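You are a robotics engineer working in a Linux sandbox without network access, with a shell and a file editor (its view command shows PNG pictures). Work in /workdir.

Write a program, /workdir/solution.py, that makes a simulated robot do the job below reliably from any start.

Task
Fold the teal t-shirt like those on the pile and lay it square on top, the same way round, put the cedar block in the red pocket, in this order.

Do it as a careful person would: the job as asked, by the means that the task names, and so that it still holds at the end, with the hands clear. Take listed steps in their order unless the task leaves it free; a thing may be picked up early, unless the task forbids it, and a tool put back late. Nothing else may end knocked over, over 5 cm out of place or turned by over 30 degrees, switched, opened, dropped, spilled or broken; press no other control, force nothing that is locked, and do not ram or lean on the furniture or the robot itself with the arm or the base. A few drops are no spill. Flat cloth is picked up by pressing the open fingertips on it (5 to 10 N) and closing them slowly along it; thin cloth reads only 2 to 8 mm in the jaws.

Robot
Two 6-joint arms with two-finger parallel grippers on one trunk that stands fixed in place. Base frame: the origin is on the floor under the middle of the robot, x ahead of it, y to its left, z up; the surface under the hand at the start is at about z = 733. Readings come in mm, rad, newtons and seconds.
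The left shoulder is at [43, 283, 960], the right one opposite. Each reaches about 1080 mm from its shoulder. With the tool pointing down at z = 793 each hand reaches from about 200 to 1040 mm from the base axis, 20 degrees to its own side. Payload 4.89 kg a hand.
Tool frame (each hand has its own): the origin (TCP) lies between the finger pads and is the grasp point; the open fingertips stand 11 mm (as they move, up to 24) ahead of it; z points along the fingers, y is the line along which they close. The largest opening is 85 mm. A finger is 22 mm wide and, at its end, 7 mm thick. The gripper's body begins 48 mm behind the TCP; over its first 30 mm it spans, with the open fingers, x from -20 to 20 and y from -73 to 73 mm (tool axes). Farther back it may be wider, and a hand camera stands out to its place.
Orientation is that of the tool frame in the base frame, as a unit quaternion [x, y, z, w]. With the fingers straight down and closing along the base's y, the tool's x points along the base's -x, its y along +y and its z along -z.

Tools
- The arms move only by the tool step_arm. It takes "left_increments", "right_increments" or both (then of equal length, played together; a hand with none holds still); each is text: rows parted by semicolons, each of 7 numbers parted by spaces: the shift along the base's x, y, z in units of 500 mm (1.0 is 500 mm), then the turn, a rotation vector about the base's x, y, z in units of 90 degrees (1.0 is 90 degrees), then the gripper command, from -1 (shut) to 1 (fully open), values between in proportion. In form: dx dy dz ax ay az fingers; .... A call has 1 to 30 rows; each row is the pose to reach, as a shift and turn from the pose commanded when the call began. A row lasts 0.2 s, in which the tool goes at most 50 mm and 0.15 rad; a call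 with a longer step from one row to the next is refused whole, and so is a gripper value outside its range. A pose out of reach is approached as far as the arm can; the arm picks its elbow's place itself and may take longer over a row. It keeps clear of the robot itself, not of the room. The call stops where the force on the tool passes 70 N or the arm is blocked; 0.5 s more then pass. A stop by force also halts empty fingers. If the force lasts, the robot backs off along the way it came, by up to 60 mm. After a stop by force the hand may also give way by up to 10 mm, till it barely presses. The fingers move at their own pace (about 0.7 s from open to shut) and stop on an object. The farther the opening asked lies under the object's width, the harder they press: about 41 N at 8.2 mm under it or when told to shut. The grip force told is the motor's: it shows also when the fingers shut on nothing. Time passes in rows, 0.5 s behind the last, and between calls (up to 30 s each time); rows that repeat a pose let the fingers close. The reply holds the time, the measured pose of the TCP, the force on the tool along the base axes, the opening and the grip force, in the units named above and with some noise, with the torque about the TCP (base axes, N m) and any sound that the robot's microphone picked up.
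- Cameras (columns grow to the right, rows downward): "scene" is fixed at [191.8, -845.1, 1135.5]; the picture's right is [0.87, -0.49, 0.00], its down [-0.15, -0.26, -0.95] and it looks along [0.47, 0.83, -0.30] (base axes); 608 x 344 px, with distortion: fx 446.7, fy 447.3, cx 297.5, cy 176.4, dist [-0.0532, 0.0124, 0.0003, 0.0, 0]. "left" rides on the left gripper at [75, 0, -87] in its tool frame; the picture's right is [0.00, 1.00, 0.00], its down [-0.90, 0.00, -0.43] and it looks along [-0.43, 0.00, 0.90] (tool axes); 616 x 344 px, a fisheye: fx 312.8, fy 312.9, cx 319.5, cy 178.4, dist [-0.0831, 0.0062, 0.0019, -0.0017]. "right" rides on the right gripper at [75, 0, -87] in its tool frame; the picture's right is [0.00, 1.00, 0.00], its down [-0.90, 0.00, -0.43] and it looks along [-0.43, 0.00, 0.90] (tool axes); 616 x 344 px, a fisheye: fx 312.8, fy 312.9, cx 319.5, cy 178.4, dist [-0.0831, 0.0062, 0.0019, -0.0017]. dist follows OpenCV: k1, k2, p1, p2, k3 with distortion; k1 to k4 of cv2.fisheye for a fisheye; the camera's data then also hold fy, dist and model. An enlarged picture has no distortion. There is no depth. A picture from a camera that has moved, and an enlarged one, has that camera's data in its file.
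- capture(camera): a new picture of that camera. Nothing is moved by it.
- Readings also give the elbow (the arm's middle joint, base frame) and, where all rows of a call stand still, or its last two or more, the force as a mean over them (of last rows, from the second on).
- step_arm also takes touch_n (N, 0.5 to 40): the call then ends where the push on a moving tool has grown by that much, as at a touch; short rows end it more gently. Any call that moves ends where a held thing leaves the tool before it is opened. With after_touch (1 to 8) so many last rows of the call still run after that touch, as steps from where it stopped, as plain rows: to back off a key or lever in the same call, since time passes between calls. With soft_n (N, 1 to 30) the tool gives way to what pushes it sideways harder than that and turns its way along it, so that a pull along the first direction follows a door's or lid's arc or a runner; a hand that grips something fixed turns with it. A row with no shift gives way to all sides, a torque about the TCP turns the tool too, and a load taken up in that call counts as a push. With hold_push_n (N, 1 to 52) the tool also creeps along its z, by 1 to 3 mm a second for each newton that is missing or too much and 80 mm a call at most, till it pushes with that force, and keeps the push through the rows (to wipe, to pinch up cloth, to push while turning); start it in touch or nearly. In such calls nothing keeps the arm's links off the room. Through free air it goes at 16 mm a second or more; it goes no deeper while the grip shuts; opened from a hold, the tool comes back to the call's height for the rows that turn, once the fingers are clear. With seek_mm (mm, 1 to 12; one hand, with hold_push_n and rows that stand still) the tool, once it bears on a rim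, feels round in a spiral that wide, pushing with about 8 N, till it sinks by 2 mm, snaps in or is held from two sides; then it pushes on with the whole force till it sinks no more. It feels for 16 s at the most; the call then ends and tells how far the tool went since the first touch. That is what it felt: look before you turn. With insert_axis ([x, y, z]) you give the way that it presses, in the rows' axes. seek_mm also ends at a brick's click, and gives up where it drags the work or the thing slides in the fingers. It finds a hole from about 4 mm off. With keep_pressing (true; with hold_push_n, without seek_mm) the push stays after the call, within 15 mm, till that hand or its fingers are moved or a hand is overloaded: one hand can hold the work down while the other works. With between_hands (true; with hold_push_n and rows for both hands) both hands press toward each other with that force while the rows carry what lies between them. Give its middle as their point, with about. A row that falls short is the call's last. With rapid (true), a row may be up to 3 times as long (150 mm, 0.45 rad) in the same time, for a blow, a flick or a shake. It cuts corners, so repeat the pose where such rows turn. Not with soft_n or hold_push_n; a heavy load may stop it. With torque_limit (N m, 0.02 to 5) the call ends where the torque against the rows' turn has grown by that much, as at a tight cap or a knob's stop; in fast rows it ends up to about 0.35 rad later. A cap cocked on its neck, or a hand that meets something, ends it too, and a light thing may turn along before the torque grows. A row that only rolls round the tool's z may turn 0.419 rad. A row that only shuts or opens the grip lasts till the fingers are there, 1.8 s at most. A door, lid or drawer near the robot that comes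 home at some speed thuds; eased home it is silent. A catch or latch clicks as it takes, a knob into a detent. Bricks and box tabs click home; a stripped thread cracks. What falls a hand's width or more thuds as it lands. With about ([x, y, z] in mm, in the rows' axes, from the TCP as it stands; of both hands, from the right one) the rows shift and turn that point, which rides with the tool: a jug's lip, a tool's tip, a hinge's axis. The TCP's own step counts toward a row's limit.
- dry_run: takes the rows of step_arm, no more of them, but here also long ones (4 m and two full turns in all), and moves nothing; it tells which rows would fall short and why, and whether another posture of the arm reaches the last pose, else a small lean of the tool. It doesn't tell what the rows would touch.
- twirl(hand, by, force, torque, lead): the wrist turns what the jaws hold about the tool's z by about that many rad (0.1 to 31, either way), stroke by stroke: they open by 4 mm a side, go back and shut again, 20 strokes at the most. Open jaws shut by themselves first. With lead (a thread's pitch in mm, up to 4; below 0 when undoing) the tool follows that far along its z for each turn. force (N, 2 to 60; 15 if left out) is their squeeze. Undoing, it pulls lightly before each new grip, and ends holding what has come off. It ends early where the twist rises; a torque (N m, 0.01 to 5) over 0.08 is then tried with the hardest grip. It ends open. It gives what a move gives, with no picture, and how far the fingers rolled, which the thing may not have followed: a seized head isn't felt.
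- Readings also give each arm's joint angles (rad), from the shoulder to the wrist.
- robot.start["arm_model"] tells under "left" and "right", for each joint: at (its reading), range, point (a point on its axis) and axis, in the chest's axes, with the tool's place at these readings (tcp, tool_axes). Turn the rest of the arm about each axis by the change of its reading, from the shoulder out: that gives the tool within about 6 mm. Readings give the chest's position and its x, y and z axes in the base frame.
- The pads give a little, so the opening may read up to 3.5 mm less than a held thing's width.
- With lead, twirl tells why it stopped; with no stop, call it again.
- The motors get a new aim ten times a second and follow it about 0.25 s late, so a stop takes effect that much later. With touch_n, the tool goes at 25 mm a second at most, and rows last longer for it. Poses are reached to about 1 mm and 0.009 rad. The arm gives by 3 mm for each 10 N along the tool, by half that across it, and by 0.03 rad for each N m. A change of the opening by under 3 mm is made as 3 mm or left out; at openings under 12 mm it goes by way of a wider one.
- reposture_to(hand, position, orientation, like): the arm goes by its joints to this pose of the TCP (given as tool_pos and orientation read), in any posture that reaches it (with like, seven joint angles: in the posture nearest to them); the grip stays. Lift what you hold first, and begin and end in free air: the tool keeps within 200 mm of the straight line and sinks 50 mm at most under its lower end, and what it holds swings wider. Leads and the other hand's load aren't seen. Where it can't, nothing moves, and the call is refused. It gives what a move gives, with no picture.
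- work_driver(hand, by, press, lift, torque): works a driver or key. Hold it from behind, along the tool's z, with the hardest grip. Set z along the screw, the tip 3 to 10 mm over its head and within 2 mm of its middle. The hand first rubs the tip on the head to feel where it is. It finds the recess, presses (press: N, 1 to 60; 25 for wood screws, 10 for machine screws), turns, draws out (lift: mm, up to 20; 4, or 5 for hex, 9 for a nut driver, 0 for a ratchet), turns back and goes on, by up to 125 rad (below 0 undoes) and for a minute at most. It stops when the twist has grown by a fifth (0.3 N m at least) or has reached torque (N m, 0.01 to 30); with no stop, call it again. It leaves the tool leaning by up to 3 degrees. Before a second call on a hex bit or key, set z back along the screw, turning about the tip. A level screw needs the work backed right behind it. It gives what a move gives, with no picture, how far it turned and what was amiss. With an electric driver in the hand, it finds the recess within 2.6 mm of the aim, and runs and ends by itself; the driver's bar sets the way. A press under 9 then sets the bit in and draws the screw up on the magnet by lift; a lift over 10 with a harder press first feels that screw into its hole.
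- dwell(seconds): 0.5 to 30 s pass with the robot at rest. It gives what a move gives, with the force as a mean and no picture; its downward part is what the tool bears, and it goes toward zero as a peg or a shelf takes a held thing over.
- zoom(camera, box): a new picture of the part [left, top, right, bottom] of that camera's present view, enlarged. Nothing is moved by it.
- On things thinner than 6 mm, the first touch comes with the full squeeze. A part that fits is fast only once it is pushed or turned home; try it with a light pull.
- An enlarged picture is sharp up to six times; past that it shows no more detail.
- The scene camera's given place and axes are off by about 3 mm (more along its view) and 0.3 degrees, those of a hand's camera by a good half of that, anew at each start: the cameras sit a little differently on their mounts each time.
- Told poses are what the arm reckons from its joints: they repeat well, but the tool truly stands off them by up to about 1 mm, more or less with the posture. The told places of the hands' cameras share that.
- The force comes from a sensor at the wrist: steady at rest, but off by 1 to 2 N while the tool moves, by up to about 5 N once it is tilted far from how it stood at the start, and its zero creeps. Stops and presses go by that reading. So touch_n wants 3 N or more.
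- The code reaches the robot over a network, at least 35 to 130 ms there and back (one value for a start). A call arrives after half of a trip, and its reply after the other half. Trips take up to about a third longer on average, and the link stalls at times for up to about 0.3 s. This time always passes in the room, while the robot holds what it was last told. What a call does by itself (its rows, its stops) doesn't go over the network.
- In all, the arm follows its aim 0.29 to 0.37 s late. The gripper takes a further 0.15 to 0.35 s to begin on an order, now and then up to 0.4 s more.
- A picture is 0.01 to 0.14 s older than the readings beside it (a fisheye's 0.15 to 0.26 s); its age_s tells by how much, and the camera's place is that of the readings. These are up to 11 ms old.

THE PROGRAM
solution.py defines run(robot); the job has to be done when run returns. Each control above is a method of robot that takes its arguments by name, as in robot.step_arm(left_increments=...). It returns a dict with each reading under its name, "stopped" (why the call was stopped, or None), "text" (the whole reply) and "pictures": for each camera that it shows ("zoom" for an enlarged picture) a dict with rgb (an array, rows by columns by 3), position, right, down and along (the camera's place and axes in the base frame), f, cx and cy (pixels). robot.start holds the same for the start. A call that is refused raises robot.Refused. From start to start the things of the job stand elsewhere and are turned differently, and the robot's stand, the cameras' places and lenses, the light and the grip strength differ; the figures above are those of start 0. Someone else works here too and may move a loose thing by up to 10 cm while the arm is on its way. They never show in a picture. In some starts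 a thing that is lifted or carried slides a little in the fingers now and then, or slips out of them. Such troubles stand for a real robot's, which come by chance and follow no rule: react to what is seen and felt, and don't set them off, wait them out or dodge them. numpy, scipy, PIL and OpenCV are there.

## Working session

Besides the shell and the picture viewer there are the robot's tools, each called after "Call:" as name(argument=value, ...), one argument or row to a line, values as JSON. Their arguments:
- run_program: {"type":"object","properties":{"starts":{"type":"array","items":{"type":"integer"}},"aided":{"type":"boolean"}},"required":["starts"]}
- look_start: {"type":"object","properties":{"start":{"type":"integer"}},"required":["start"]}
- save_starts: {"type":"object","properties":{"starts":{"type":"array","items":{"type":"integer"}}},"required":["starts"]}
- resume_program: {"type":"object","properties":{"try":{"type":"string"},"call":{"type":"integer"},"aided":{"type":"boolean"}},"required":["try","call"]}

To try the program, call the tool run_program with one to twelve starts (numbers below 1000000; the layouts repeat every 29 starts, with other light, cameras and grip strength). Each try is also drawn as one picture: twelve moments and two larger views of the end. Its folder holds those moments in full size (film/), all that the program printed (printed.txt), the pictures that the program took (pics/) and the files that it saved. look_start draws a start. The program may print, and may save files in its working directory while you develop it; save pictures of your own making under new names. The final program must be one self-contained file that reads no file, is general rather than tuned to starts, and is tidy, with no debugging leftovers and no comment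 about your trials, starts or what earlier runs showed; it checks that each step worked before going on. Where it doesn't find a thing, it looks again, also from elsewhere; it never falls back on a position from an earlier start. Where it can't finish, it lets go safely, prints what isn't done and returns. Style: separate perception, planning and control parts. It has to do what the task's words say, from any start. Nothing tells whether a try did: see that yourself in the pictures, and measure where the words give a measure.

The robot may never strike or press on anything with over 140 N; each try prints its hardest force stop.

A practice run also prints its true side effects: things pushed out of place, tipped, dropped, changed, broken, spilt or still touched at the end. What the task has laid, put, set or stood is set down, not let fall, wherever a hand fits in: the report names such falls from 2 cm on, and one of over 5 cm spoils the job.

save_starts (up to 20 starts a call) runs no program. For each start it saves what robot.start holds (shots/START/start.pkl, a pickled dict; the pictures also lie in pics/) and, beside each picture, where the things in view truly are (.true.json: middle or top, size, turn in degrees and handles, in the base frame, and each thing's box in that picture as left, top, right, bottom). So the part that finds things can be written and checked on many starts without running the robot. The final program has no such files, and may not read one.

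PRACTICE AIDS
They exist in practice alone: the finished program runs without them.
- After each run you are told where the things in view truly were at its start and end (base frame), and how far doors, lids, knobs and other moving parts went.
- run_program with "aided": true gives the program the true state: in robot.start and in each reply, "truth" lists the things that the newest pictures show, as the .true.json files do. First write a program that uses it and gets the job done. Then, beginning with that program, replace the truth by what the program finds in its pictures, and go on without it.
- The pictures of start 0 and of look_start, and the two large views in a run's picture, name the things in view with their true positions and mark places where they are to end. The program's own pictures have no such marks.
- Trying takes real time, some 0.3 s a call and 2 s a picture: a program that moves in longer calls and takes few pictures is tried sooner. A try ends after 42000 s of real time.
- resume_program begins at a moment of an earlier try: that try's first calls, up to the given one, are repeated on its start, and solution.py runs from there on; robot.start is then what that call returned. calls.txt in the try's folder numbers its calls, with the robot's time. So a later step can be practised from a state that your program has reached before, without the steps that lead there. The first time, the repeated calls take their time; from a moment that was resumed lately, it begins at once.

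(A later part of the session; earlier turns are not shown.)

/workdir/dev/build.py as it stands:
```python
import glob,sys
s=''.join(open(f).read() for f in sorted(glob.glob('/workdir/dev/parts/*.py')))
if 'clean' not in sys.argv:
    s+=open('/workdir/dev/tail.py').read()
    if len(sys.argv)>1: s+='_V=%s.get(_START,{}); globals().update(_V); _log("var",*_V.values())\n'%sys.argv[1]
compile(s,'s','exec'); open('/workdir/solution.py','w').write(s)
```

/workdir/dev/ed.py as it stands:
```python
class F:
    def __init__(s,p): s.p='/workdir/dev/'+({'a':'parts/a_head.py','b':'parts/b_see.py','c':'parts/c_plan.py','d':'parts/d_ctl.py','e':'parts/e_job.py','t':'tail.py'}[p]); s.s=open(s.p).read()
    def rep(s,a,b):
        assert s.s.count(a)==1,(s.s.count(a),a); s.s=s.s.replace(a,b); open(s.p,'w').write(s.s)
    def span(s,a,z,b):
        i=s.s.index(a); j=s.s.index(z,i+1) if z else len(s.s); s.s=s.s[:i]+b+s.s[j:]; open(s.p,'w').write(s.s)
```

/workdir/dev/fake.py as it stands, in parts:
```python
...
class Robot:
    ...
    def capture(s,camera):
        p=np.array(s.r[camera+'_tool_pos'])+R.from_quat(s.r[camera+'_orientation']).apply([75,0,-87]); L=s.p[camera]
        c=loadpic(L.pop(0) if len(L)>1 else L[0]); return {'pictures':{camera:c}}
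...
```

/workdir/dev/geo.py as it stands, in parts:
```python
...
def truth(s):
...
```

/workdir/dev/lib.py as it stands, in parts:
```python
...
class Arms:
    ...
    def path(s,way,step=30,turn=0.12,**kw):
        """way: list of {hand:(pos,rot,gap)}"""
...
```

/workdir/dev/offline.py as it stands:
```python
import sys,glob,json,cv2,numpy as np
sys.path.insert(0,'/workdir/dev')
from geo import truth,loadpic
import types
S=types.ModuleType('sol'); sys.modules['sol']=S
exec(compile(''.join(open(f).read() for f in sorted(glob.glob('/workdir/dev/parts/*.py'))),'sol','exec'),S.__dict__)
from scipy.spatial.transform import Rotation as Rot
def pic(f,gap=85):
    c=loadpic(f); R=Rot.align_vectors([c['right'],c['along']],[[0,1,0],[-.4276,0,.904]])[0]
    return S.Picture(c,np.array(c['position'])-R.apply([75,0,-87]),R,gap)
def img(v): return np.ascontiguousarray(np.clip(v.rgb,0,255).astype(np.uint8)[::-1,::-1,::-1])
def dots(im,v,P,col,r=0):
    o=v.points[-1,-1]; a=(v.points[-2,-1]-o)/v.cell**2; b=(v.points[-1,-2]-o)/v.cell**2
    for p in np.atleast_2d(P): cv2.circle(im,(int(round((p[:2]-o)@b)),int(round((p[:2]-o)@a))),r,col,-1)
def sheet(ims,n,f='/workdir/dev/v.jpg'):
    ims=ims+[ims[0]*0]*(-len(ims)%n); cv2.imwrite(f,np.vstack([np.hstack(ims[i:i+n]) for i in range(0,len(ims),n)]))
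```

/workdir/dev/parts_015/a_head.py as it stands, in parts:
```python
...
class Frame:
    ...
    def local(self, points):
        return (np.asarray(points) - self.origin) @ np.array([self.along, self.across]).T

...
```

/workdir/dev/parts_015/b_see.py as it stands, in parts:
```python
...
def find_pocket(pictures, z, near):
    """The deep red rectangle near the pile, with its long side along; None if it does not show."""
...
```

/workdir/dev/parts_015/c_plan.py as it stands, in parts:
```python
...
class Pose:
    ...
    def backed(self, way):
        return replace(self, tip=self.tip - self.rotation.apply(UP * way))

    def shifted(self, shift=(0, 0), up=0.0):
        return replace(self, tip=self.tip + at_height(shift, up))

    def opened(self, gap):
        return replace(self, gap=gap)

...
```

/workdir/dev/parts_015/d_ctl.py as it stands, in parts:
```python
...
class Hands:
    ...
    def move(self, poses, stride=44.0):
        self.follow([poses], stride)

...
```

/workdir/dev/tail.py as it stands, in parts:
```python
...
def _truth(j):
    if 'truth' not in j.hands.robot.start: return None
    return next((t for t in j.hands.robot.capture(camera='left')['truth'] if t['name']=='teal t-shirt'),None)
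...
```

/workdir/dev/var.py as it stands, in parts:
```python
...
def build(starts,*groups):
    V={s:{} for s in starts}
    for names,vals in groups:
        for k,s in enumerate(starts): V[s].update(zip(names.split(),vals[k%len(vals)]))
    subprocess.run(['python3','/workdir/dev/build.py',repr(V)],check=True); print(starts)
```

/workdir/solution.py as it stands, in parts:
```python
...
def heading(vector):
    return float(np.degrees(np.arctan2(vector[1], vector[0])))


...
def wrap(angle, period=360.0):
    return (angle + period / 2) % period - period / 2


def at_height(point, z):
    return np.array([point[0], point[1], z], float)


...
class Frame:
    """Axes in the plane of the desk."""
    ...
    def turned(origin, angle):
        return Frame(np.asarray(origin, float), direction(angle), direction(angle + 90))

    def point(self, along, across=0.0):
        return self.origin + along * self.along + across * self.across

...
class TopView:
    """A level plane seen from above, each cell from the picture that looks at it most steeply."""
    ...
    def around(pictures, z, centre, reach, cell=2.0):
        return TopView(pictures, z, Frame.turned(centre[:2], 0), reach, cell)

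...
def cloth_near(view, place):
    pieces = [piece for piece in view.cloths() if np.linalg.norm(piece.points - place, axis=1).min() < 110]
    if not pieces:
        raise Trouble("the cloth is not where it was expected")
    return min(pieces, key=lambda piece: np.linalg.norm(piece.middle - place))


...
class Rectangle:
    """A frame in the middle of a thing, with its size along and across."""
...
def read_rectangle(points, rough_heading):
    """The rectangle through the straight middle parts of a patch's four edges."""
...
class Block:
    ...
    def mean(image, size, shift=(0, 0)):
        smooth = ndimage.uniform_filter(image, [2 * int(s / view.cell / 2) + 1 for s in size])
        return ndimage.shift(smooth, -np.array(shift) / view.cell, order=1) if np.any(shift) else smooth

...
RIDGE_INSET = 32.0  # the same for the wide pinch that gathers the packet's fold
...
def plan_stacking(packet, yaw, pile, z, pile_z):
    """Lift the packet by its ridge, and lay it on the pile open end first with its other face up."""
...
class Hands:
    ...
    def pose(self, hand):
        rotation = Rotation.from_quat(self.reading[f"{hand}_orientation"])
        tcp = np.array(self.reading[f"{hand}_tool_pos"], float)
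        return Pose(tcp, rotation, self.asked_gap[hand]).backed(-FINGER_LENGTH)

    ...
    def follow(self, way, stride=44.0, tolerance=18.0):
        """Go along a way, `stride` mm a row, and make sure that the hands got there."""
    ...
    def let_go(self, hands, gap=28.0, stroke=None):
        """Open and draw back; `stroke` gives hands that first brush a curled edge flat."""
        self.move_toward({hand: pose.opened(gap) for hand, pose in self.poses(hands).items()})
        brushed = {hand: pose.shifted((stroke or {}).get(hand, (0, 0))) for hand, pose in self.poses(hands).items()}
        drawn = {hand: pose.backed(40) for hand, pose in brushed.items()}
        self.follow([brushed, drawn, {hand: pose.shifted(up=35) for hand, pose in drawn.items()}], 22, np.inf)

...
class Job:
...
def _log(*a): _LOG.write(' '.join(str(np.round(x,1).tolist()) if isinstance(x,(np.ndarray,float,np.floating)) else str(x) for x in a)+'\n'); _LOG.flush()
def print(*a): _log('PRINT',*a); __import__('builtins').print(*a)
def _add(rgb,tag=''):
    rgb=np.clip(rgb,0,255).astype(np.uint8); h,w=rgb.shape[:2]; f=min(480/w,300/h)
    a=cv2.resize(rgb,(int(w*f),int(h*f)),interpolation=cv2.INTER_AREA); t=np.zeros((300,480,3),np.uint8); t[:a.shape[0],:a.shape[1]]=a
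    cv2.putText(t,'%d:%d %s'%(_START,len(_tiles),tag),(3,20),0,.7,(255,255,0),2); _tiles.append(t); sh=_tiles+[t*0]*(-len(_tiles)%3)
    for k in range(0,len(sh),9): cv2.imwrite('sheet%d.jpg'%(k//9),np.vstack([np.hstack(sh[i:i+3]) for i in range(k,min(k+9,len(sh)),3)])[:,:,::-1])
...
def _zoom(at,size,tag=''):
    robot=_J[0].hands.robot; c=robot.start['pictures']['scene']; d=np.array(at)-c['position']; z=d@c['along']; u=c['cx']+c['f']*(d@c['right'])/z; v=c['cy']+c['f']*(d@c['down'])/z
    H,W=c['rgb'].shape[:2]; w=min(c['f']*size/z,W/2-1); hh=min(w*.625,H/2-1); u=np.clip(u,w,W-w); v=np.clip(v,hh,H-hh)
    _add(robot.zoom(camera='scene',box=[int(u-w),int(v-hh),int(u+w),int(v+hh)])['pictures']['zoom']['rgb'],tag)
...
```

```bash
cd /workdir; cat > dev/resume.py <<'EOF'
# build a solution.py that goes on from the ridge grip of an earlier try:  resume.py RUN snippet.py
import sys,glob,re,os,subprocess,numpy as np
sys.path.insert(0,'/workdir/dev')
from offline import *
run='/workdir/runs/'+sys.argv[1]; log=open(run+'/log.txt').read()
z,ph,px,py,ang,L,W=map(float,re.findall(r'-?\d+\.?\d*',re.search(r'survey z.*',log)[0]))
fs=sorted(glob.glob(run+'/pics/*.png')); k=[i for i,f in enumerate(fs) if 'zoom' in f][0]
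j=max(i for i in range(k) if 'right' in fs[i]); seen=[pic(f) for f in fs[j-1:j+1]]; over=[pic(f) for f in fs[j-3:j-1]]
pile=S.read_rectangle(S.cloth_near(S.TopView.around(over,z+ph-12,(px,py),260),np.array((px,py))).points,ang)
place=np.mean([p.position[:2] for p in seen],0)+(82,0)
cl=S.cloth_near(S.TopView.around(seen,z+13,place,400),place)
pk=S.read_rectangle(cl.points,float(sys.argv[3]))
R=lambda r:'Rectangle(Frame.turned(%s,%.2f),%.1f,%.1f)'%(r.frame.origin.round(1).tolist(),S.heading(r.frame.along),r.length,r.width)
subprocess.run(['python3','/workdir/dev/build.py'],check=True)
head='\ndef run(robot):\n    job=Job(robot); job.z=%s; job.pile_z=%s; job.pile=%s; packet=%s; h=job.hands\n'%(z,z+ph,R(pile),R(pk)); print(head)
open('/workdir/solution.py','a').write(head+''.join('    '+l for l in open(sys.argv[2])))
EOF
cat > dev/r1.py <<'EOF'
yaw=wrap(heading(packet.frame.across),180); _log('yaw',yaw,h.pose('left').tip,packet.frame.point(RIDGE_INSET-packet.length/2))
lift,lay=plan_stacking(packet,yaw,job.pile,job.z,job.pile_z)
Z=lambda tag:_zoom(at_height(job.pile.frame.point(20),job.pile_z+85),260,tag)
h.follow(lift,25); Z('hang'); _add(robot.capture(camera='left')['pictures']['left']['rgb'])
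for k,p in enumerate(lay):
    h.follow([p],15); Z('lay%d'%k)
h.let_go(['left']); Z('go')
EOF
python3 dev/resume.py 015_start115 dev/r1.py -85
```

```text
def run(robot):
    job=Job(robot); job.z=733.2; job.pile_z=777.2; job.pile=Rectangle(Frame.turned([591.5, 474.5],5.82),213.3,178.6); packet=Rectangle(Frame.turned([675.5, -40.8],-83.60),233.3,175.9); h=job.hands
```

Call:
resume_program(
  try="015_start115",
  call=94,
  aided=true,
)

```text
start 115: the program crashed; ended at 164 s after 2 calls; force stops 0; side effects: fair tee is still touched; picture: runs/016_start115/film.png
truly, at the start (base frame, mm): teal t-shirt middle [679.0, 69.0, 736.0], its own corners (two of the hem, then the upper outer ends) [[460.0, 253.0, 735.0], [435.0, -79.0, 736.0], [774.0, -191.0, 737.0], [812.0, 312.0, 737.0]], the middle of its top edge [881.0, 54.0, 735.0], 100% lying open; cedar block middle [784.0, -240.0, 748.0], turned -164.0 degrees; red pocket top [429.0, 423.0, 739.0], turned -85.0 degrees; folded teal t-shirt middle [599.0, 473.0, 767.0]; numbering press knob middle [800.0, -360.0, 809.0], turned to -0.0 degrees (shut 0.0, open 18.0); keeping tray middle [560.0, 474.0, 742.0], turned -85.0 degrees; folded teal t-shirt middle [592.0, 478.0, 747.0]; shallow basket middle [572.0, -342.0, 759.0], turned -86.0 degrees; numbering press middle [804.0, -360.0, 777.0], turned -86.0 degrees; sleeved postcard middle [805.0, 442.0, 734.0], turned -85.0 degrees; postal scale tare key middle [948.0, 13.0, 756.0], slid to -0.0 (shut 0.0, open 3.0); lot ticket middle [794.0, 612.0, 734.0], turned -88.0 degrees
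truly, at the end (base frame, mm): teal t-shirt middle [739.0, 490.0, 966.0], its own corners (two of the hem, then the upper outer ends) [[727.0, 528.0, 832.0], [731.0, 439.0, 833.0], [727.0, 554.0, 968.0], [730.0, 436.0, 989.0]], the middle of its top edge [770.0, 498.0, 886.0], 10% lying open; cedar block middle [784.0, -240.0, 748.0], turned -164.0 degrees; red pocket top [429.0, 423.0, 739.0], turned -85.0 degrees; shallow basket middle [572.0, -342.0, 759.0], turned -86.0 degrees; folded teal t-shirt middle [599.0, 473.0, 767.0]; sleeved postcard middle [805.0, 442.0, 734.0], turned -85.0 degrees; folded teal t-shirt middle [592.0, 478.0, 747.0]; lot ticket middle [794.0, 612.0, 734.0], turned -88.0 degrees; library seal press lever middle [705.0, 787.0, 866.0], turned to -0.0 degrees (shut 0.0, open 26.0); numbering press knob middle [800.0, -360.0, 809.0], turned to -0.0 degrees (shut 0.0, open 18.0); keeping tray middle [560.0, 474.0, 742.0], turned -85.0 degrees; sleeve heat sealer bar middle [1030.0, 577.0, 830.0], turned to -0.0 degrees (shut 0.0, open 24.0); library seal press seal die middle [732.0, 788.0, 792.0], slid to -0.0 (shut 0.0, open 16.0); sleeve heat sealer middle [1019.0, 576.0, 772.0], turned -86.0 degrees; numbering press middle [804.0, -360.0, 777.0], turned -86.0 degrees; library seal press middle [732.0, 788.0, 784.0], turned -86.0 degrees
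truly, parts that move: numbering press knob turns from 0 (shut) to 18 (open) degrees: -0 at the start, -0 to -0 on the way, -0 at the end; postal scale tare key slides from 0 (shut) to 3 (open) mm: -0 at the start, -0 to -0 on the way, -0 at the end; library seal press lever turns from 0 (shut) to 26 (open) degrees: -0 at the start, -0 to -0 on the way, -0 at the end; sleeve heat sealer bar turns from 0 (shut) to 24 (open) degrees: -0 at the start, -0 to -0 on the way, -0 at the end; library seal press seal die slides from 0 (shut) to 16 (open) mm: -0 at the start, -0 to -0 on the way, -0 at the end
Traceback (most recent call last):
  File "solution.py", line 1246, in run
    h.follow(lift,25); Z('hang'); _add(robot.capture(camera='left')['pictures']['left']['rgb'])
                       ~^^^^^^^^
  File "solution.py", line 1245, in <lambda>
    Z=lambda tag:_zoom(at_height(job.pile.frame.point(20),job.pile_z+85),260,tag)
                 ~~~~~^^^^^^^^^^^^^^^^^^^^^^^^^^^^^^^^^^^^^^^^^^^^^^^^^^^^^^^^^^^
  File "solution.py", line 1195, in _zoom
    robot=_J[0].hands.robot; c=robot.start['pictures']['scene']; d=np.array(at)-c['position']; z=d@c['along']; u=c['cx']+c['f']*(d@c['right'])/z; v=c['cy']+c['f']*(d@c['down'])/z
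                               ~~~~~~~~~~~~~~~~~~~~~~~^^^^^^^^^
KeyError: 'scene'
```

```bash
cd /workdir/dev; python3 - <<'EOF'
from ed import F
f=F('t'); f.rep("robot=_J[0].hands.robot; c=robot.start['pictures']['scene'];","robot=_J[0].hands.robot; _S or _S.append((robot.start['pictures'] if 'scene' in robot.start['pictures'] else robot.capture(camera='scene')['pictures'])['scene']); c=_S[0];")
f.rep("_tiles=[]; _J=[]","_tiles=[]; _J=[]; _S=[]")
EOF
cd ..; cat > dev/r1.py <<'EOF'
yaw=wrap(heading(packet.frame.across),180); _log('yaw',yaw,h.pose('left').tip,packet.frame.point(RIDGE_INSET-packet.length/2))
lift,lay=plan_stacking(packet,yaw,job.pile,job.z,job.pile_z)
def Z(tag):
    _zoom(at_height(job.pile.frame.point(20),job.pile_z+85),260,tag); t=_truth(job)
    L=lambda p:np.round(np.r_[job.pile.frame.local(np.array(p)[:2]),p[2]-job.pile_z]).astype(int).tolist()
    if t: _log(tag,'tip',L(h.pose('left').tip),'neck',L(t['neck']),'hem',L(t['own_corners'][0]),L(t['own_corners'][1]),'c',L(t['centre']))
h.follow(lift,25); Z('hang'); _add(robot.capture(camera='left')['pictures']['left']['rgb'])
for k,p in enumerate(lay):
    h.follow([p],15); Z('lay%d'%k)
h.let_go(['left']); Z('go')
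EOF
python3 dev/resume.py 015_start115 dev/r1.py -85
```

```text
def run(robot):
    job=Job(robot); job.z=733.2; job.pile_z=777.2; job.pile=Rectangle(Frame.turned([591.5, 474.5],5.82),213.3,178.6); packet=Rectangle(Frame.turned([675.5, -40.8],-83.60),233.3,175.9); h=job.hands
```

Call:
resume_program(
  try="015_start115",
  call=94,
  aided=true,
)

```text
start 115: the program ran to its end; ended at 179 s after 28 calls; force stops 0; side effects: fair tee is still touched; picture: runs/017_start115/film.png
truly, at the start (base frame, mm): teal t-shirt middle [679.0, 69.0, 736.0], its own corners (two of the hem, then the upper outer ends) [[460.0, 253.0, 735.0], [435.0, -79.0, 736.0], [774.0, -191.0, 737.0], [812.0, 312.0, 737.0]], the middle of its top edge [881.0, 54.0, 735.0], 100% lying open; cedar block middle [784.0, -240.0, 748.0], turned -164.0 degrees; red pocket top [429.0, 423.0, 739.0], turned -85.0 degrees; folded teal t-shirt middle [599.0, 473.0, 767.0]; numbering press knob middle [800.0, -360.0, 809.0], turned to -0.0 degrees (shut 0.0, open 18.0); keeping tray middle [560.0, 474.0, 742.0], turned -85.0 degrees; folded teal t-shirt middle [592.0, 478.0, 747.0]; shallow basket middle [572.0, -342.0, 759.0], turned -86.0 degrees; numbering press middle [804.0, -360.0, 777.0], turned -86.0 degrees; sleeved postcard middle [805.0, 442.0, 734.0], turned -85.0 degrees; postal scale tare key middle [948.0, 13.0, 756.0], slid to -0.0 (shut 0.0, open 3.0); lot ticket middle [794.0, 612.0, 734.0], turned -88.0 degrees
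truly, at the end (base frame, mm): teal t-shirt middle [552.0, 473.0, 827.0], its own corners (two of the hem, then the upper outer ends) [[661.0, 536.0, 796.0], [661.0, 433.0, 791.0], [536.0, 530.0, 808.0], [524.0, 424.0, 819.0]], the middle of its top edge [629.0, 486.0, 790.0], 19% lying open; cedar block middle [784.0, -240.0, 748.0], turned -164.0 degrees; red pocket top [429.0, 423.0, 739.0], turned -85.0 degrees; folded teal t-shirt middle [599.0, 473.0, 767.0]; keeping tray middle [560.0, 474.0, 742.0], turned -85.0 degrees; folded teal t-shirt middle [592.0, 478.0, 747.0]; shallow basket middle [572.0, -342.0, 759.0], turned -86.0 degrees; sleeved postcard middle [805.0, 442.0, 734.0], turned -85.0 degrees; lot ticket middle [794.0, 612.0, 734.0], turned -88.0 degrees; numbering press knob middle [800.0, -360.0, 809.0], turned to -0.0 degrees (shut 0.0, open 18.0); library seal press lever middle [705.0, 787.0, 866.0], turned to -0.0 degrees (shut 0.0, open 26.0); numbering press middle [804.0, -360.0, 777.0], turned -86.0 degrees; library seal press seal die middle [732.0, 788.0, 792.0], slid to -0.0 (shut 0.0, open 16.0); library seal press middle [732.0, 788.0, 784.0], turned -86.0 degrees
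truly, parts that move: numbering press knob turns from 0 (shut) to 18 (open) degrees: -0 at the start, -0 to -0 on the way, -0 at the end; postal scale tare key slides from 0 (shut) to 3 (open) mm: -0 at the start, -0 to -0 on the way, -0 at the end; desk right top drawer slides from 0 (shut) to 360 (open) mm: 0 at the start, 0 to 0 on the way, 0 at the end; sleeve heat sealer bar turns from 0 (shut) to 24 (open) degrees: -0 at the start, -0 to -0 on the way, -0 at the end; library seal press lever turns from 0 (shut) to 26 (open) degrees: -0 at the start, -0 to -0 on the way, -0 at the end; library seal press seal die slides from 0 (shut) to 16 (open) mm: -0 at the start, -0 to -0 on the way, -0 at the end
```

```bash
cd /workdir; d=$(ls -d runs/* | tail -1); cat $d/log.txt; cp $d/sheet0.jpg dev/v.jpg
```

```text
yaw 6.4 [666.2, 42.8, 744.7] [666.1, 43.3]
hang tip [157, 0, 225] neck [183, 6, 110] hem [142, 38, 54] [140, -49, 56] c [150, 0, 189]
lay0 tip [157, 0, 208] neck [182, 6, 92] hem [146, 42, 37] [139, -48, 38] c [150, 1, 171]
lay1 tip [129, 0, 191] neck [162, 6, 77] hem [127, 39, 18] [116, -42, 18] c [122, 1, 153]
lay2 tip [89, 0, 164] neck [137, 5, 55] hem [113, 35, 2] [104, -43, 2] c [87, 1, 126]
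lay3 tip [41, 0, 127] neck [109, 6, 30] hem [112, 36, 1] [103, -45, 1] c [51, 1, 93]
lay4 tip [-7, 0, 79] neck [86, 5, 22] hem [115, 42, 7] [101, -45, 9] c [12, 1, 54]
lay5 tip [-36, 0, 22] neck [77, 5, 22] hem [114, 41, 14] [100, -45, 11] c [-5, 1, 21]
go tip [-64, 0, 85] neck [38, 8, 13] hem [76, 54, 19] [65, -48, 14] c [-39, 3, 50]
```

View /workdir/dev/v.jpg

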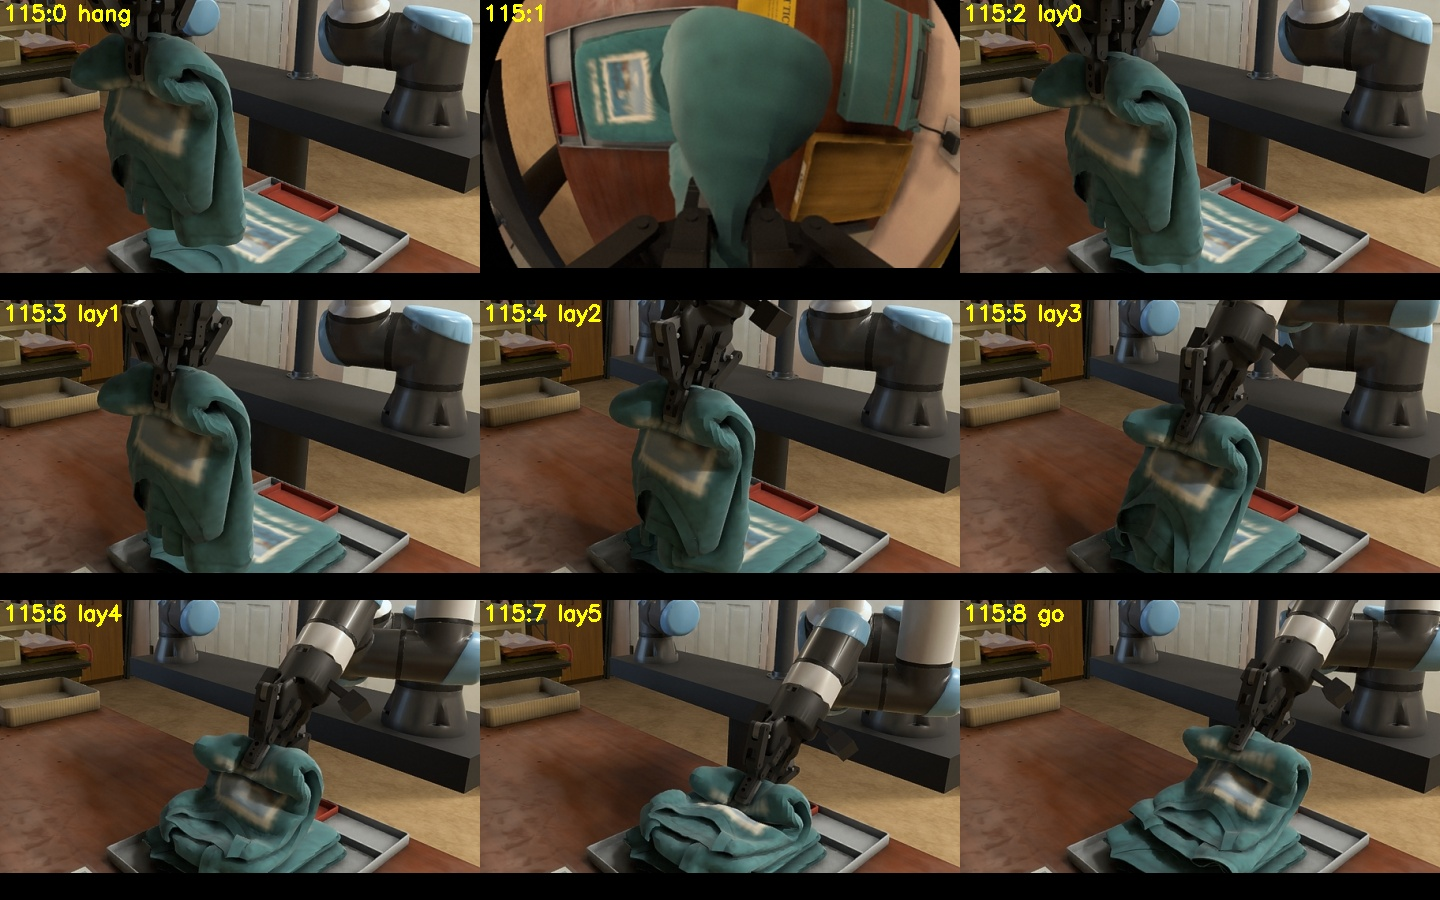

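```bash
cd /workdir
python3 -c "
import sys; sys.path.insert(0,'dev')
from geo import truth
for s in (0,1): print(truth(s)['folded teal t-shirt'])"
cat > dev/r1.py <<'EOF'
yaw=wrap(heading(packet.frame.across),180)
lift,lay=plan_stacking(packet,yaw,job.pile,job.z,job.pile_z)
def Z(tag):
    _zoom(at_height(job.pile.frame.point(-10),job.pile_z+40),180,tag); t=_truth(job)
    L=lambda p:np.round(np.r_[job.pile.frame.local(np.array(p)[:2]),p[2]-job.pile_z]).astype(int).tolist()
    if t: _log(tag,'tip',L(h.pose('left').tip),'neck',L(t['neck']),'hem',L(t['own_corners'][0]),L(t['own_corners'][1]),'c',L(t['centre']),h.reading['left_ft_force'])
h.follow(lift,25); h.follow(lay,15); Z('lay')
p=h.pose('left')
for g,b,u in ((44,0,3),(64,0,8),(64,20,8),(64,45,8),(64,70,8),(64,70,70)):
    h.move({'left':p.backed(b).shifted(up=u).opened(g)},22); Z('%d %d'%(g,b))
EOF
python3 dev/resume.py 015_start115 dev/r1.py -85
```

```text
{'name': 'folded teal t-shirt', 'centre': [728.0, 354.0, 766.0], 'corners': [[610.0, 291.0, 768.0], [810.0, 254.0, 771.0], [823.0, 440.0, 773.0], [620.0, 430.0, 768.0]], 'top_z': 777.0, 'box': [213, 151, 292, 176]}
{'name': 'folded teal t-shirt', 'centre': [684.0, 448.0, 770.0], 'corners': [[576.0, 368.0, 772.0], [779.0, 361.0, 775.0], [766.0, 547.0, 777.0], [565.0, 507.0, 772.0]], 'top_z': 781.0, 'box': [241, 270, 393, 360]}

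def run(robot):
    job=Job(robot); job.z=733.2; job.pile_z=777.2; job.pile=Rectangle(Frame.turned([591.5, 474.5],5.82),213.3,178.6); packet=Rectangle(Frame.turned([675.5, -40.8],-83.60),233.3,175.9); h=job.hands
```

Call:
resume_program(
  try="015_start115",
  call=94,
  aided=true,
)

```text
start 115: the program ran to its end; ended at 180 s after 24 calls; force stops 0; side effects: none; picture: runs/018_start115/film.png
truly, at the start (base frame, mm): teal t-shirt middle [679.0, 69.0, 736.0], its own corners (two of the hem, then the upper outer ends) [[460.0, 253.0, 735.0], [435.0, -79.0, 736.0], [774.0, -191.0, 737.0], [812.0, 312.0, 737.0]], the middle of its top edge [881.0, 54.0, 735.0], 100% lying open; cedar block middle [784.0, -240.0, 748.0], turned -164.0 degrees; red pocket top [429.0, 423.0, 739.0], turned -85.0 degrees; folded teal t-shirt middle [599.0, 473.0, 767.0]; numbering press knob middle [800.0, -360.0, 809.0], turned to -0.0 degrees (shut 0.0, open 18.0); keeping tray middle [560.0, 474.0, 742.0], turned -85.0 degrees; folded teal t-shirt middle [592.0, 478.0, 747.0]; shallow basket middle [572.0, -342.0, 759.0], turned -86.0 degrees; numbering press middle [804.0, -360.0, 777.0], turned -86.0 degrees; sleeved postcard middle [805.0, 442.0, 734.0], turned -85.0 degrees; postal scale tare key middle [948.0, 13.0, 756.0], slid to -0.0 (shut 0.0, open 3.0); lot ticket middle [794.0, 612.0, 734.0], turned -88.0 degrees
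truly, at the end (base frame, mm): teal t-shirt middle [571.0, 476.0, 791.0], its own corners (two of the hem, then the upper outer ends) [[699.0, 526.0, 791.0], [695.0, 441.0, 785.0], [573.0, 545.0, 792.0], [562.0, 423.0, 784.0]], the middle of its top edge [664.0, 489.0, 799.0], 25% lying open; cedar block middle [784.0, -240.0, 748.0], turned -164.0 degrees; red pocket top [429.0, 423.0, 739.0], turned -85.0 degrees; folded teal t-shirt middle [599.0, 473.0, 767.0]; keeping tray middle [560.0, 474.0, 742.0], turned -85.0 degrees; folded teal t-shirt middle [592.0, 478.0, 747.0]; shallow basket middle [572.0, -342.0, 759.0], turned -86.0 degrees; numbering press knob middle [800.0, -360.0, 809.0], turned to -0.0 degrees (shut 0.0, open 18.0); sleeved postcard middle [805.0, 442.0, 734.0], turned -85.0 degrees; lot ticket middle [794.0, 612.0, 734.0], turned -88.0 degrees; library seal press lever middle [705.0, 787.0, 866.0], turned to -0.0 degrees (shut 0.0, open 26.0); numbering press middle [804.0, -360.0, 777.0], turned -86.0 degrees; library seal press seal die middle [732.0, 788.0, 792.0], slid to -0.0 (shut 0.0, open 16.0); library seal press middle [732.0, 788.0, 784.0], turned -86.0 degrees
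truly, parts that move: numbering press knob turns from 0 (shut) to 18 (open) degrees: -0 at the start, -0 to -0 on the way, -0 at the end; postal scale tare key slides from 0 (shut) to 3 (open) mm: -0 at the start, -0 to -0 on the way, -0 at the end; desk right top drawer slides from 0 (shut) to 360 (open) mm: 0 at the start, 0 to 0 on the way, 0 at the end; sleeve heat sealer bar turns from 0 (shut) to 24 (open) degrees: -0 at the start, -0 to -0 on the way, -0 at the end; library seal press seal die slides from 0 (shut) to 16 (open) mm: -0 at the start, -0 to -0 on the way, -0 at the end; library seal press lever turns from 0 (shut) to 26 (open) degrees: -0 at the start, -0 to -0 on the way, -0 at the end
```

```bash
cd /workdir; d=$(ls -d runs/* | tail -1); cat $d/log.txt; cp $d/sheet0.jpg dev/v.jpg
```

```text
lay tip [-36, 0, 22] neck [78, 7, 23] hem [113, 41, 16] [100, -44, 8] c [-5, 2, 21] [1.9, 0.1, 2.4]
44 0 tip [-36, 0, 25] neck [78, 7, 23] hem [113, 41, 16] [100, -44, 8] c [-10, 3, 22] [1.9, 0.3, 1.2]
64 0 tip [-35, 0, 30] neck [77, 7, 23] hem [113, 41, 16] [100, -44, 8] c [-12, 4, 21] [1.6, -0.1, 1.1]
64 20 tip [-50, 1, 45] neck [77, 7, 23] hem [113, 41, 16] [100, -44, 8] c [-12, 4, 21] [1.9, 0.1, 1.5]
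64 45 tip [-68, 0, 62] neck [74, 7, 22] hem [112, 40, 14] [99, -45, 8] c [-20, 4, 14] [1.9, 0.1, 1.7]
64 70 tip [-86, 0, 80] neck [74, 7, 22] hem [112, 40, 14] [100, -44, 8] c [-20, 4, 14] [2.4, 0.1, 1.3]
64 70 tip [-85, -1, 142] neck [74, 7, 22] hem [112, 40, 14] [100, -44, 8] c [-20, 4, 14] [2.1, 0.0, 1.2]
```

View /workdir/dev/v.jpg

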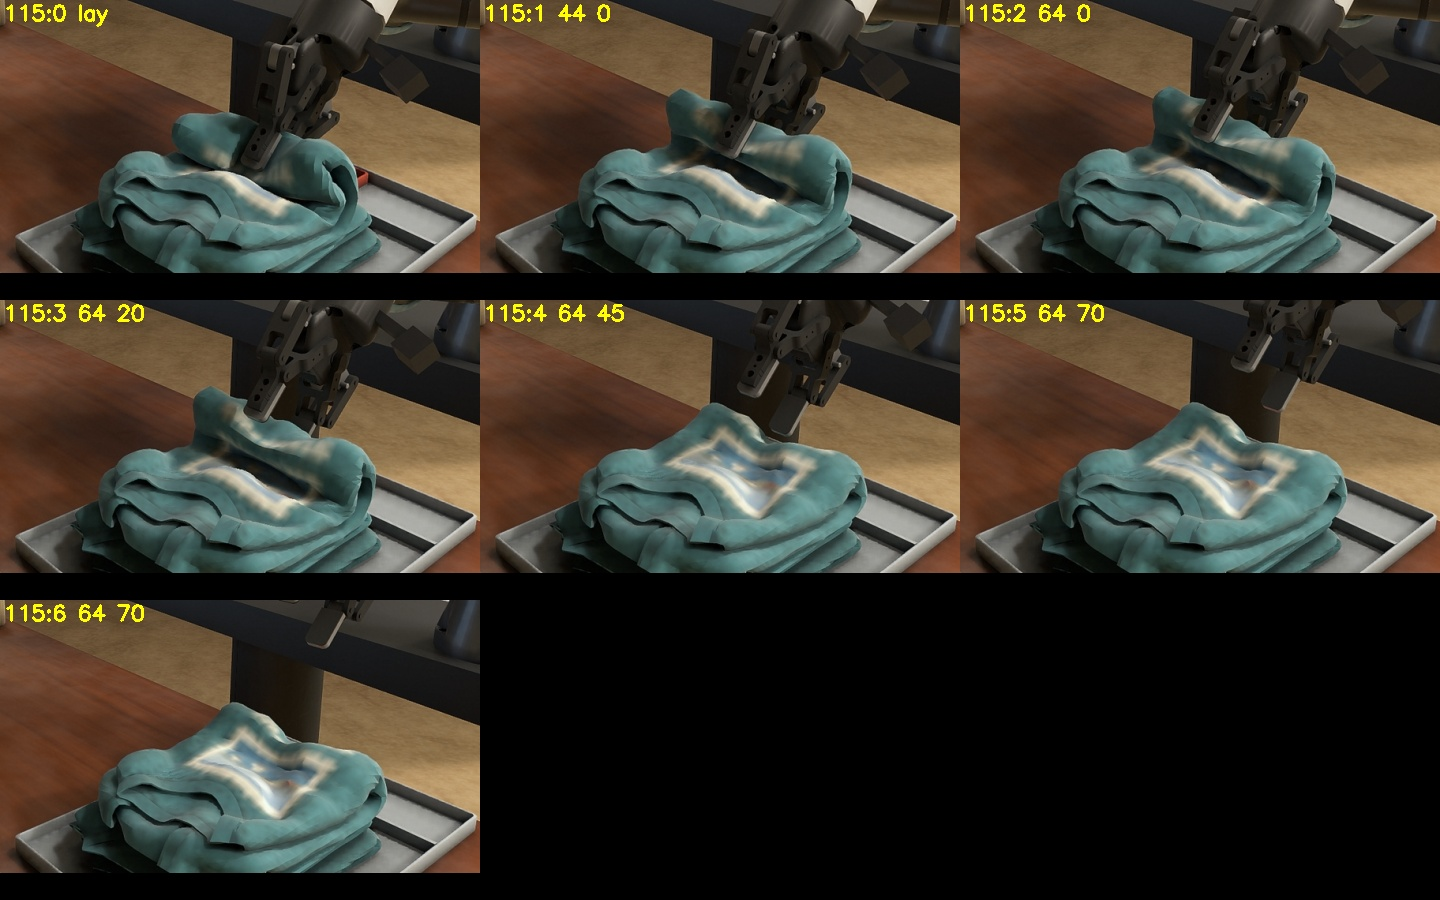

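```bash
cd /workdir; cat > dev/t6.py <<'EOF'
from offline import *
import re
ims=[]
for d in sorted(glob.glob('/workdir/runs/015_*')):
    z=float(re.search(r'survey z (\S+)',open(d+'/log.txt').read())[1])
    p=pic(sorted(glob.glob(d+'/pics/*_left.png'))[-1]); c=p.position[:2]+(55,0)
    pk=S.find_pocket([p],z+12,c)
    v=S.TopView.around([p],z+32,c,(75,100),.5); im=img(v); ims.append(im)
    r,g,b=np.moveaxis(np.log(v.rgb+3),2,0)
    ims.append(cv2.cvtColor(np.clip((g-b+.3)*250,0,255).astype(np.uint8)[::-1,::-1],cv2.COLOR_GRAY2BGR))
    print(d[-4:],pk and (pk.frame.origin.round(),round(pk.length),round(pk.width)),v.rgb[140:160,190:210].mean((0,1)).round(),v.rgb[140:160,255:270].mean((0,1)).round())
sheet(ims,4)
EOF
cd dev; python3 t6.py
```

```text
t103 (array([648., 389.]), 108, 61) [105.  54.  36.] [149.  64.  61.]
t107 (array([441., 448.]), 108, 61) [87. 43. 19.] [95. 33. 28.]
t109 (array([536., 391.]), 108, 62) [96. 50. 30.] [125.  57.  54.]
t112 (array([536., 553.]), 109, 62) [110.  51.  34.] [116.  44.  41.]
t115 (array([430., 422.]), 110, 63) [115.  46.  26.] [144.  56.  42.]
rt89 (array([575., 367.]), 110, 62) [103.  50.  31.] [115.  46.  40.]
rt97 (array([571., 548.]), 108, 62) [134.  67.  48.] [145.  65.  64.]
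rt99 (array([447., 422.]), 107, 61) [117.  53.  36.] [150.  63.  54.]
```

View /workdir/dev/v.jpg

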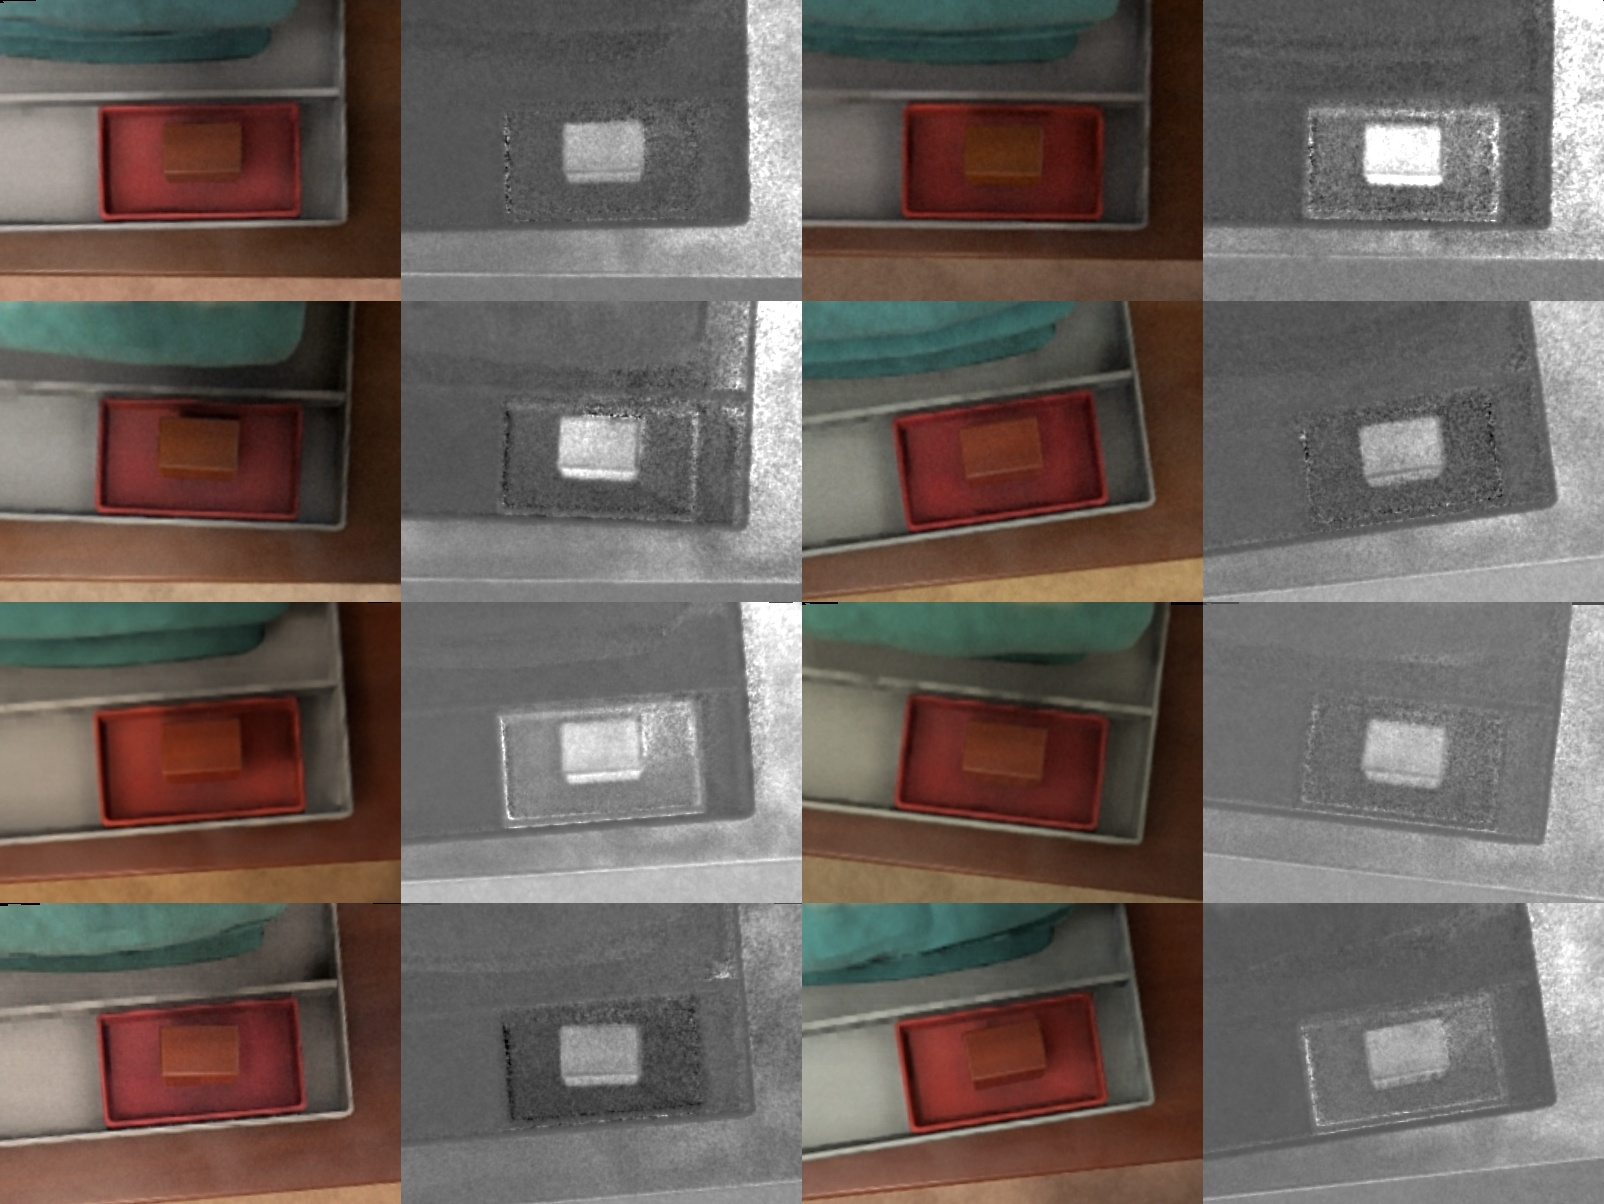

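```bash
cd /workdir; for s in 97 99 109 112; do grep '^pat' runs/015_start$s/log.txt | cut -c5- | tr '\n' ' '; echo; done; cat runs/015_start89/printed.txt | tail -5; cat dev/t3.py; cat dev/t5.py
```

```text
-1 -1 -5 -4 -7 -6 1 -3 -5 -7 -10 -6 -10 
-1 -8 2 -1 -5 0 -1 -5 -4 -5 -8 -5 -11 
-12 -11 -2 -1 -5 -7 -1 -7 -6 -9 -11 -4 -9 
-14 -10 -5 -4 -8 -6 -1 -5 -7 -6 -10 -7 -10 
# plan all 29 layouts from the truth; report leans and arm clearance
from offline import *
from lib import clearance
import pickle
A=np.array; S.HEM_LEAN=35
class Fake:
    Refused=KeyError
def lean(p): return np.degrees(np.arccos(np.clip(-p.rotation.apply([0,0,1])[2],-1,1)))
for s in range(29):
    t=truth(s); T=t['teal t-shirt']; z=T['neck'][2]-2. if 'cedar block' not in t else t['cedar block']['foot_top_z'][0]
    oc=A(T['own_corners'])[:,:2]; fr=S.Frame.turned(A(T['centre'][:2]),S.heading(T['neck'][:2]-A(T['centre'][:2]))); fr.origin=fr.point(-232)
    pts=A([fr.point(*p) for p in S.PATTERN.points]); shirt=S.Shirt(fr,1.,{},S.Cloth(pts,pts,pts,2))
    pile=S.Rectangle(S.Frame.turned(A(t['folded teal t-shirt']['centre'][:2])-[10,0],t['keeping tray']['yaw']+91),215,183)
    desk=S.work_area(shirt,pile); out=[]
    def chk(way):
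        H=S.Hands.__new__(S.Hands); H.poses=lambda hs:{h:way[0][h] for h in hs}; rows=H._rows(way,40)
        c=min(clearance(r['left'].tcp,r['left'].rotation,r['right'].tcp,r['right'].rotation) for r in rows) if len(way[0])>1 else 0
        return 'c%d l%d'%(c,max(lean(p) for r in rows for p in r.values()))
    for side in (1,-1):
        try:
            f=fr.facing(A([0,side])); p=S.plan_first_grips(f,1.,181,desk,z); fh=S.OTHER[p.near_hand]
            held={p.near_hand:p.near.shifted(p.pull),fh:S.in_reach(fh,p.far.shifted(p.pull),p.away)}
            look={h:S.viewpoint(h,fr.point(232)+(130,0),z,340,S.SIDE[h]*140) for h in S.HANDS}
            hov={h:g.backed(80) for h,g in held.items()}
            lift,lay=S.plan_first_fold(held,358,f.point(220)+p.pull,desk,z); out.append('%s pull%d %s %s'%('LR'[side<0],np.linalg.norm(p.pull),chk([look,hov]),chk([held]+lift+lay)))
        except S.Trouble as e: out.append(str(e))
    for sg in (1,-1):
        try:
            f=S.Frame(desk.point(310-78,-220*sg),sg*desk.across,desk.along); pull=S.plan_pull(f,1.,181,desk,z)
            g,way=S.plan_hem_fold(f.point(0,-pull-15),f.point(435,-pull-15),178,desk,z)
            pk=S.Rectangle(S.Frame.turned(f.point(330,-pull-15),S.heading(f.along)),215,181); gr,yaw=S.plan_ridge_grip(pk,z); a,b=S.plan_stacking(pk,yaw,pile,z,z+44)
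            out.append('p%d %s r%d %s'%(pull,chk([g]+way),lean(gr),chk(a)[3:]))
        except S.Trouble as e: out.append(str(e))
    print(s,' | '.join(out))
from t4 import *
R=[[],[],[]]
for s in (29,30,32,41,46):
    d=f'/workdir/runs/013_start{s}'; l=[x for x in open(d+'/log.txt') if x.startswith('survey')][0]; n=[float(x) for x in re.findall(r'-?\d+\.\d',l)]
    fs=sorted(glob.glob(d+'/pics/*.png')); k=[i for i,f in enumerate(fs) if 'zoom' in f][0]
    for o,j in zip(R,(k-12,k-8,k-2)):
        P=[pic(f) for f in fs[j:j+2]]; c=np.mean([p.position[:2] for p in P],0)+[90,0]
        c=S.cloth_near(S.TopView.around(P,n[0]+8,c,300),c).middle
        h=hmap(P,S.Frame.turned(c,n[4]),(135,240),n[0]+np.arange(-4,46,1.))-n[0]
        m=ndimage.binary_erosion(S.TopView(P,n[0]+10,S.Frame.turned(c,n[4]),(135,240),1.5).teal(),iterations=3)
        o.append(cv2.applyColorMap(np.uint8(np.clip(h*m/50,0,1)*255)[::-1,::-1],cv2.COLORMAP_TURBO))
        print(s,np.percentile(h[m],[5,25,50,75,95]))
sheet(sum(R,[]),5)
```

```bash
cd /workdir; grep -H TROUBLE runs/01[34]_*/log.txt | cut -c1-420; python3 -c "
import sys; sys.path.insert(0,'dev')
from geo import truth
print(sorted((truth(s)['folded teal t-shirt']['centre'][:2],s) for s in range(29)))"
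```

```text
runs/013_start39/log.txt:TROUBLE _confirm_cloth a pinch missed the cloth t110 _confirm_cloth []
runs/014_start60/log.txt:TROUBLE survey the shirt and the pile were not both found t17 survey []
runs/014_start68/log.txt:TROUBLE _confirm_cloth a pinch missed the cloth t80 _confirm_cloth ['stopped in row 3 (left hand): the held thing left the tool; the commanded pose is now the measured one']
runs/014_start70/log.txt:TROUBLE fold_first_side the shirt has been moved t39 fold_first_side>come_down_on []
runs/014_start73/log.txt:TROUBLE _confirm_cloth a pinch missed the cloth t75 _confirm_cloth []
runs/014_start74/log.txt:TROUBLE fold_hem_up the shirt has been moved t105 fold_hem_up>come_down_on []
runs/014_start77/log.txt:TROUBLE fold_hem_up a hand did not get where it was sent t105 fold_hem_up>come_down_on>move>follow []
runs/014_start78/log.txt:TROUBLE _confirm_cloth a pinch missed the cloth t79 _confirm_cloth []
runs/014_start83/log.txt:TROUBLE fold_first_side a move was cut short: stopped in row 10 (left hand): the arm was blocked (arm near the other arm); the commanded pose is now the measured one t38 fold_first_side>come_down_on>follow ['stops so far: 1', 'stopped in row 10 (left hand): the arm was blocked (arm near the other arm); the commanded pose is now the measured one']
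runs/014_start86/log.txt:TROUBLE lay_on_pile a hand did not get where it was sent t157 lay_on_pile>let_go>follow ["left hand out of reach, approached as far as the arm can: row 4 (row 4: the arm would meet the robot's body; short by 16.0 mm and 0.0 rad)"]
[([556.0, 600.0], 24), ([583.0, 478.0], 27), ([586.0, 525.0], 21), ([599.0, 473.0], 28), ([613.0, 485.0], 12), ([614.0, 484.0], 20), ([620.0, 452.0], 6), ([630.0, 577.0], 19), ([654.0, 451.0], 14), ([656.0, 385.0], 26), ([662.0, 430.0], 13), ([674.0, 515.0], 11), ([684.0, 448.0], 1), ([685.0, 377.0], 5), ([690.0, 458.0], 8), ([691.0, 348.0], 23), ([697.0, 508.0], 17), ([702.0, 613.0], 25), ([709.0, 420.0], 22), ([728.0, 354.0], 0), ([743.0, 599.0], 10), ([754.0, 384.0], 2), ([756.0, 429.0], 4), ([790.0, 309.0], 9), ([802.0, 390.0], 15), ([806.0, 520.0], 18), ([811.0, 404.0], 3), ([819.0, 430.0], 16), ([835.0, 323.0], 7)]
```

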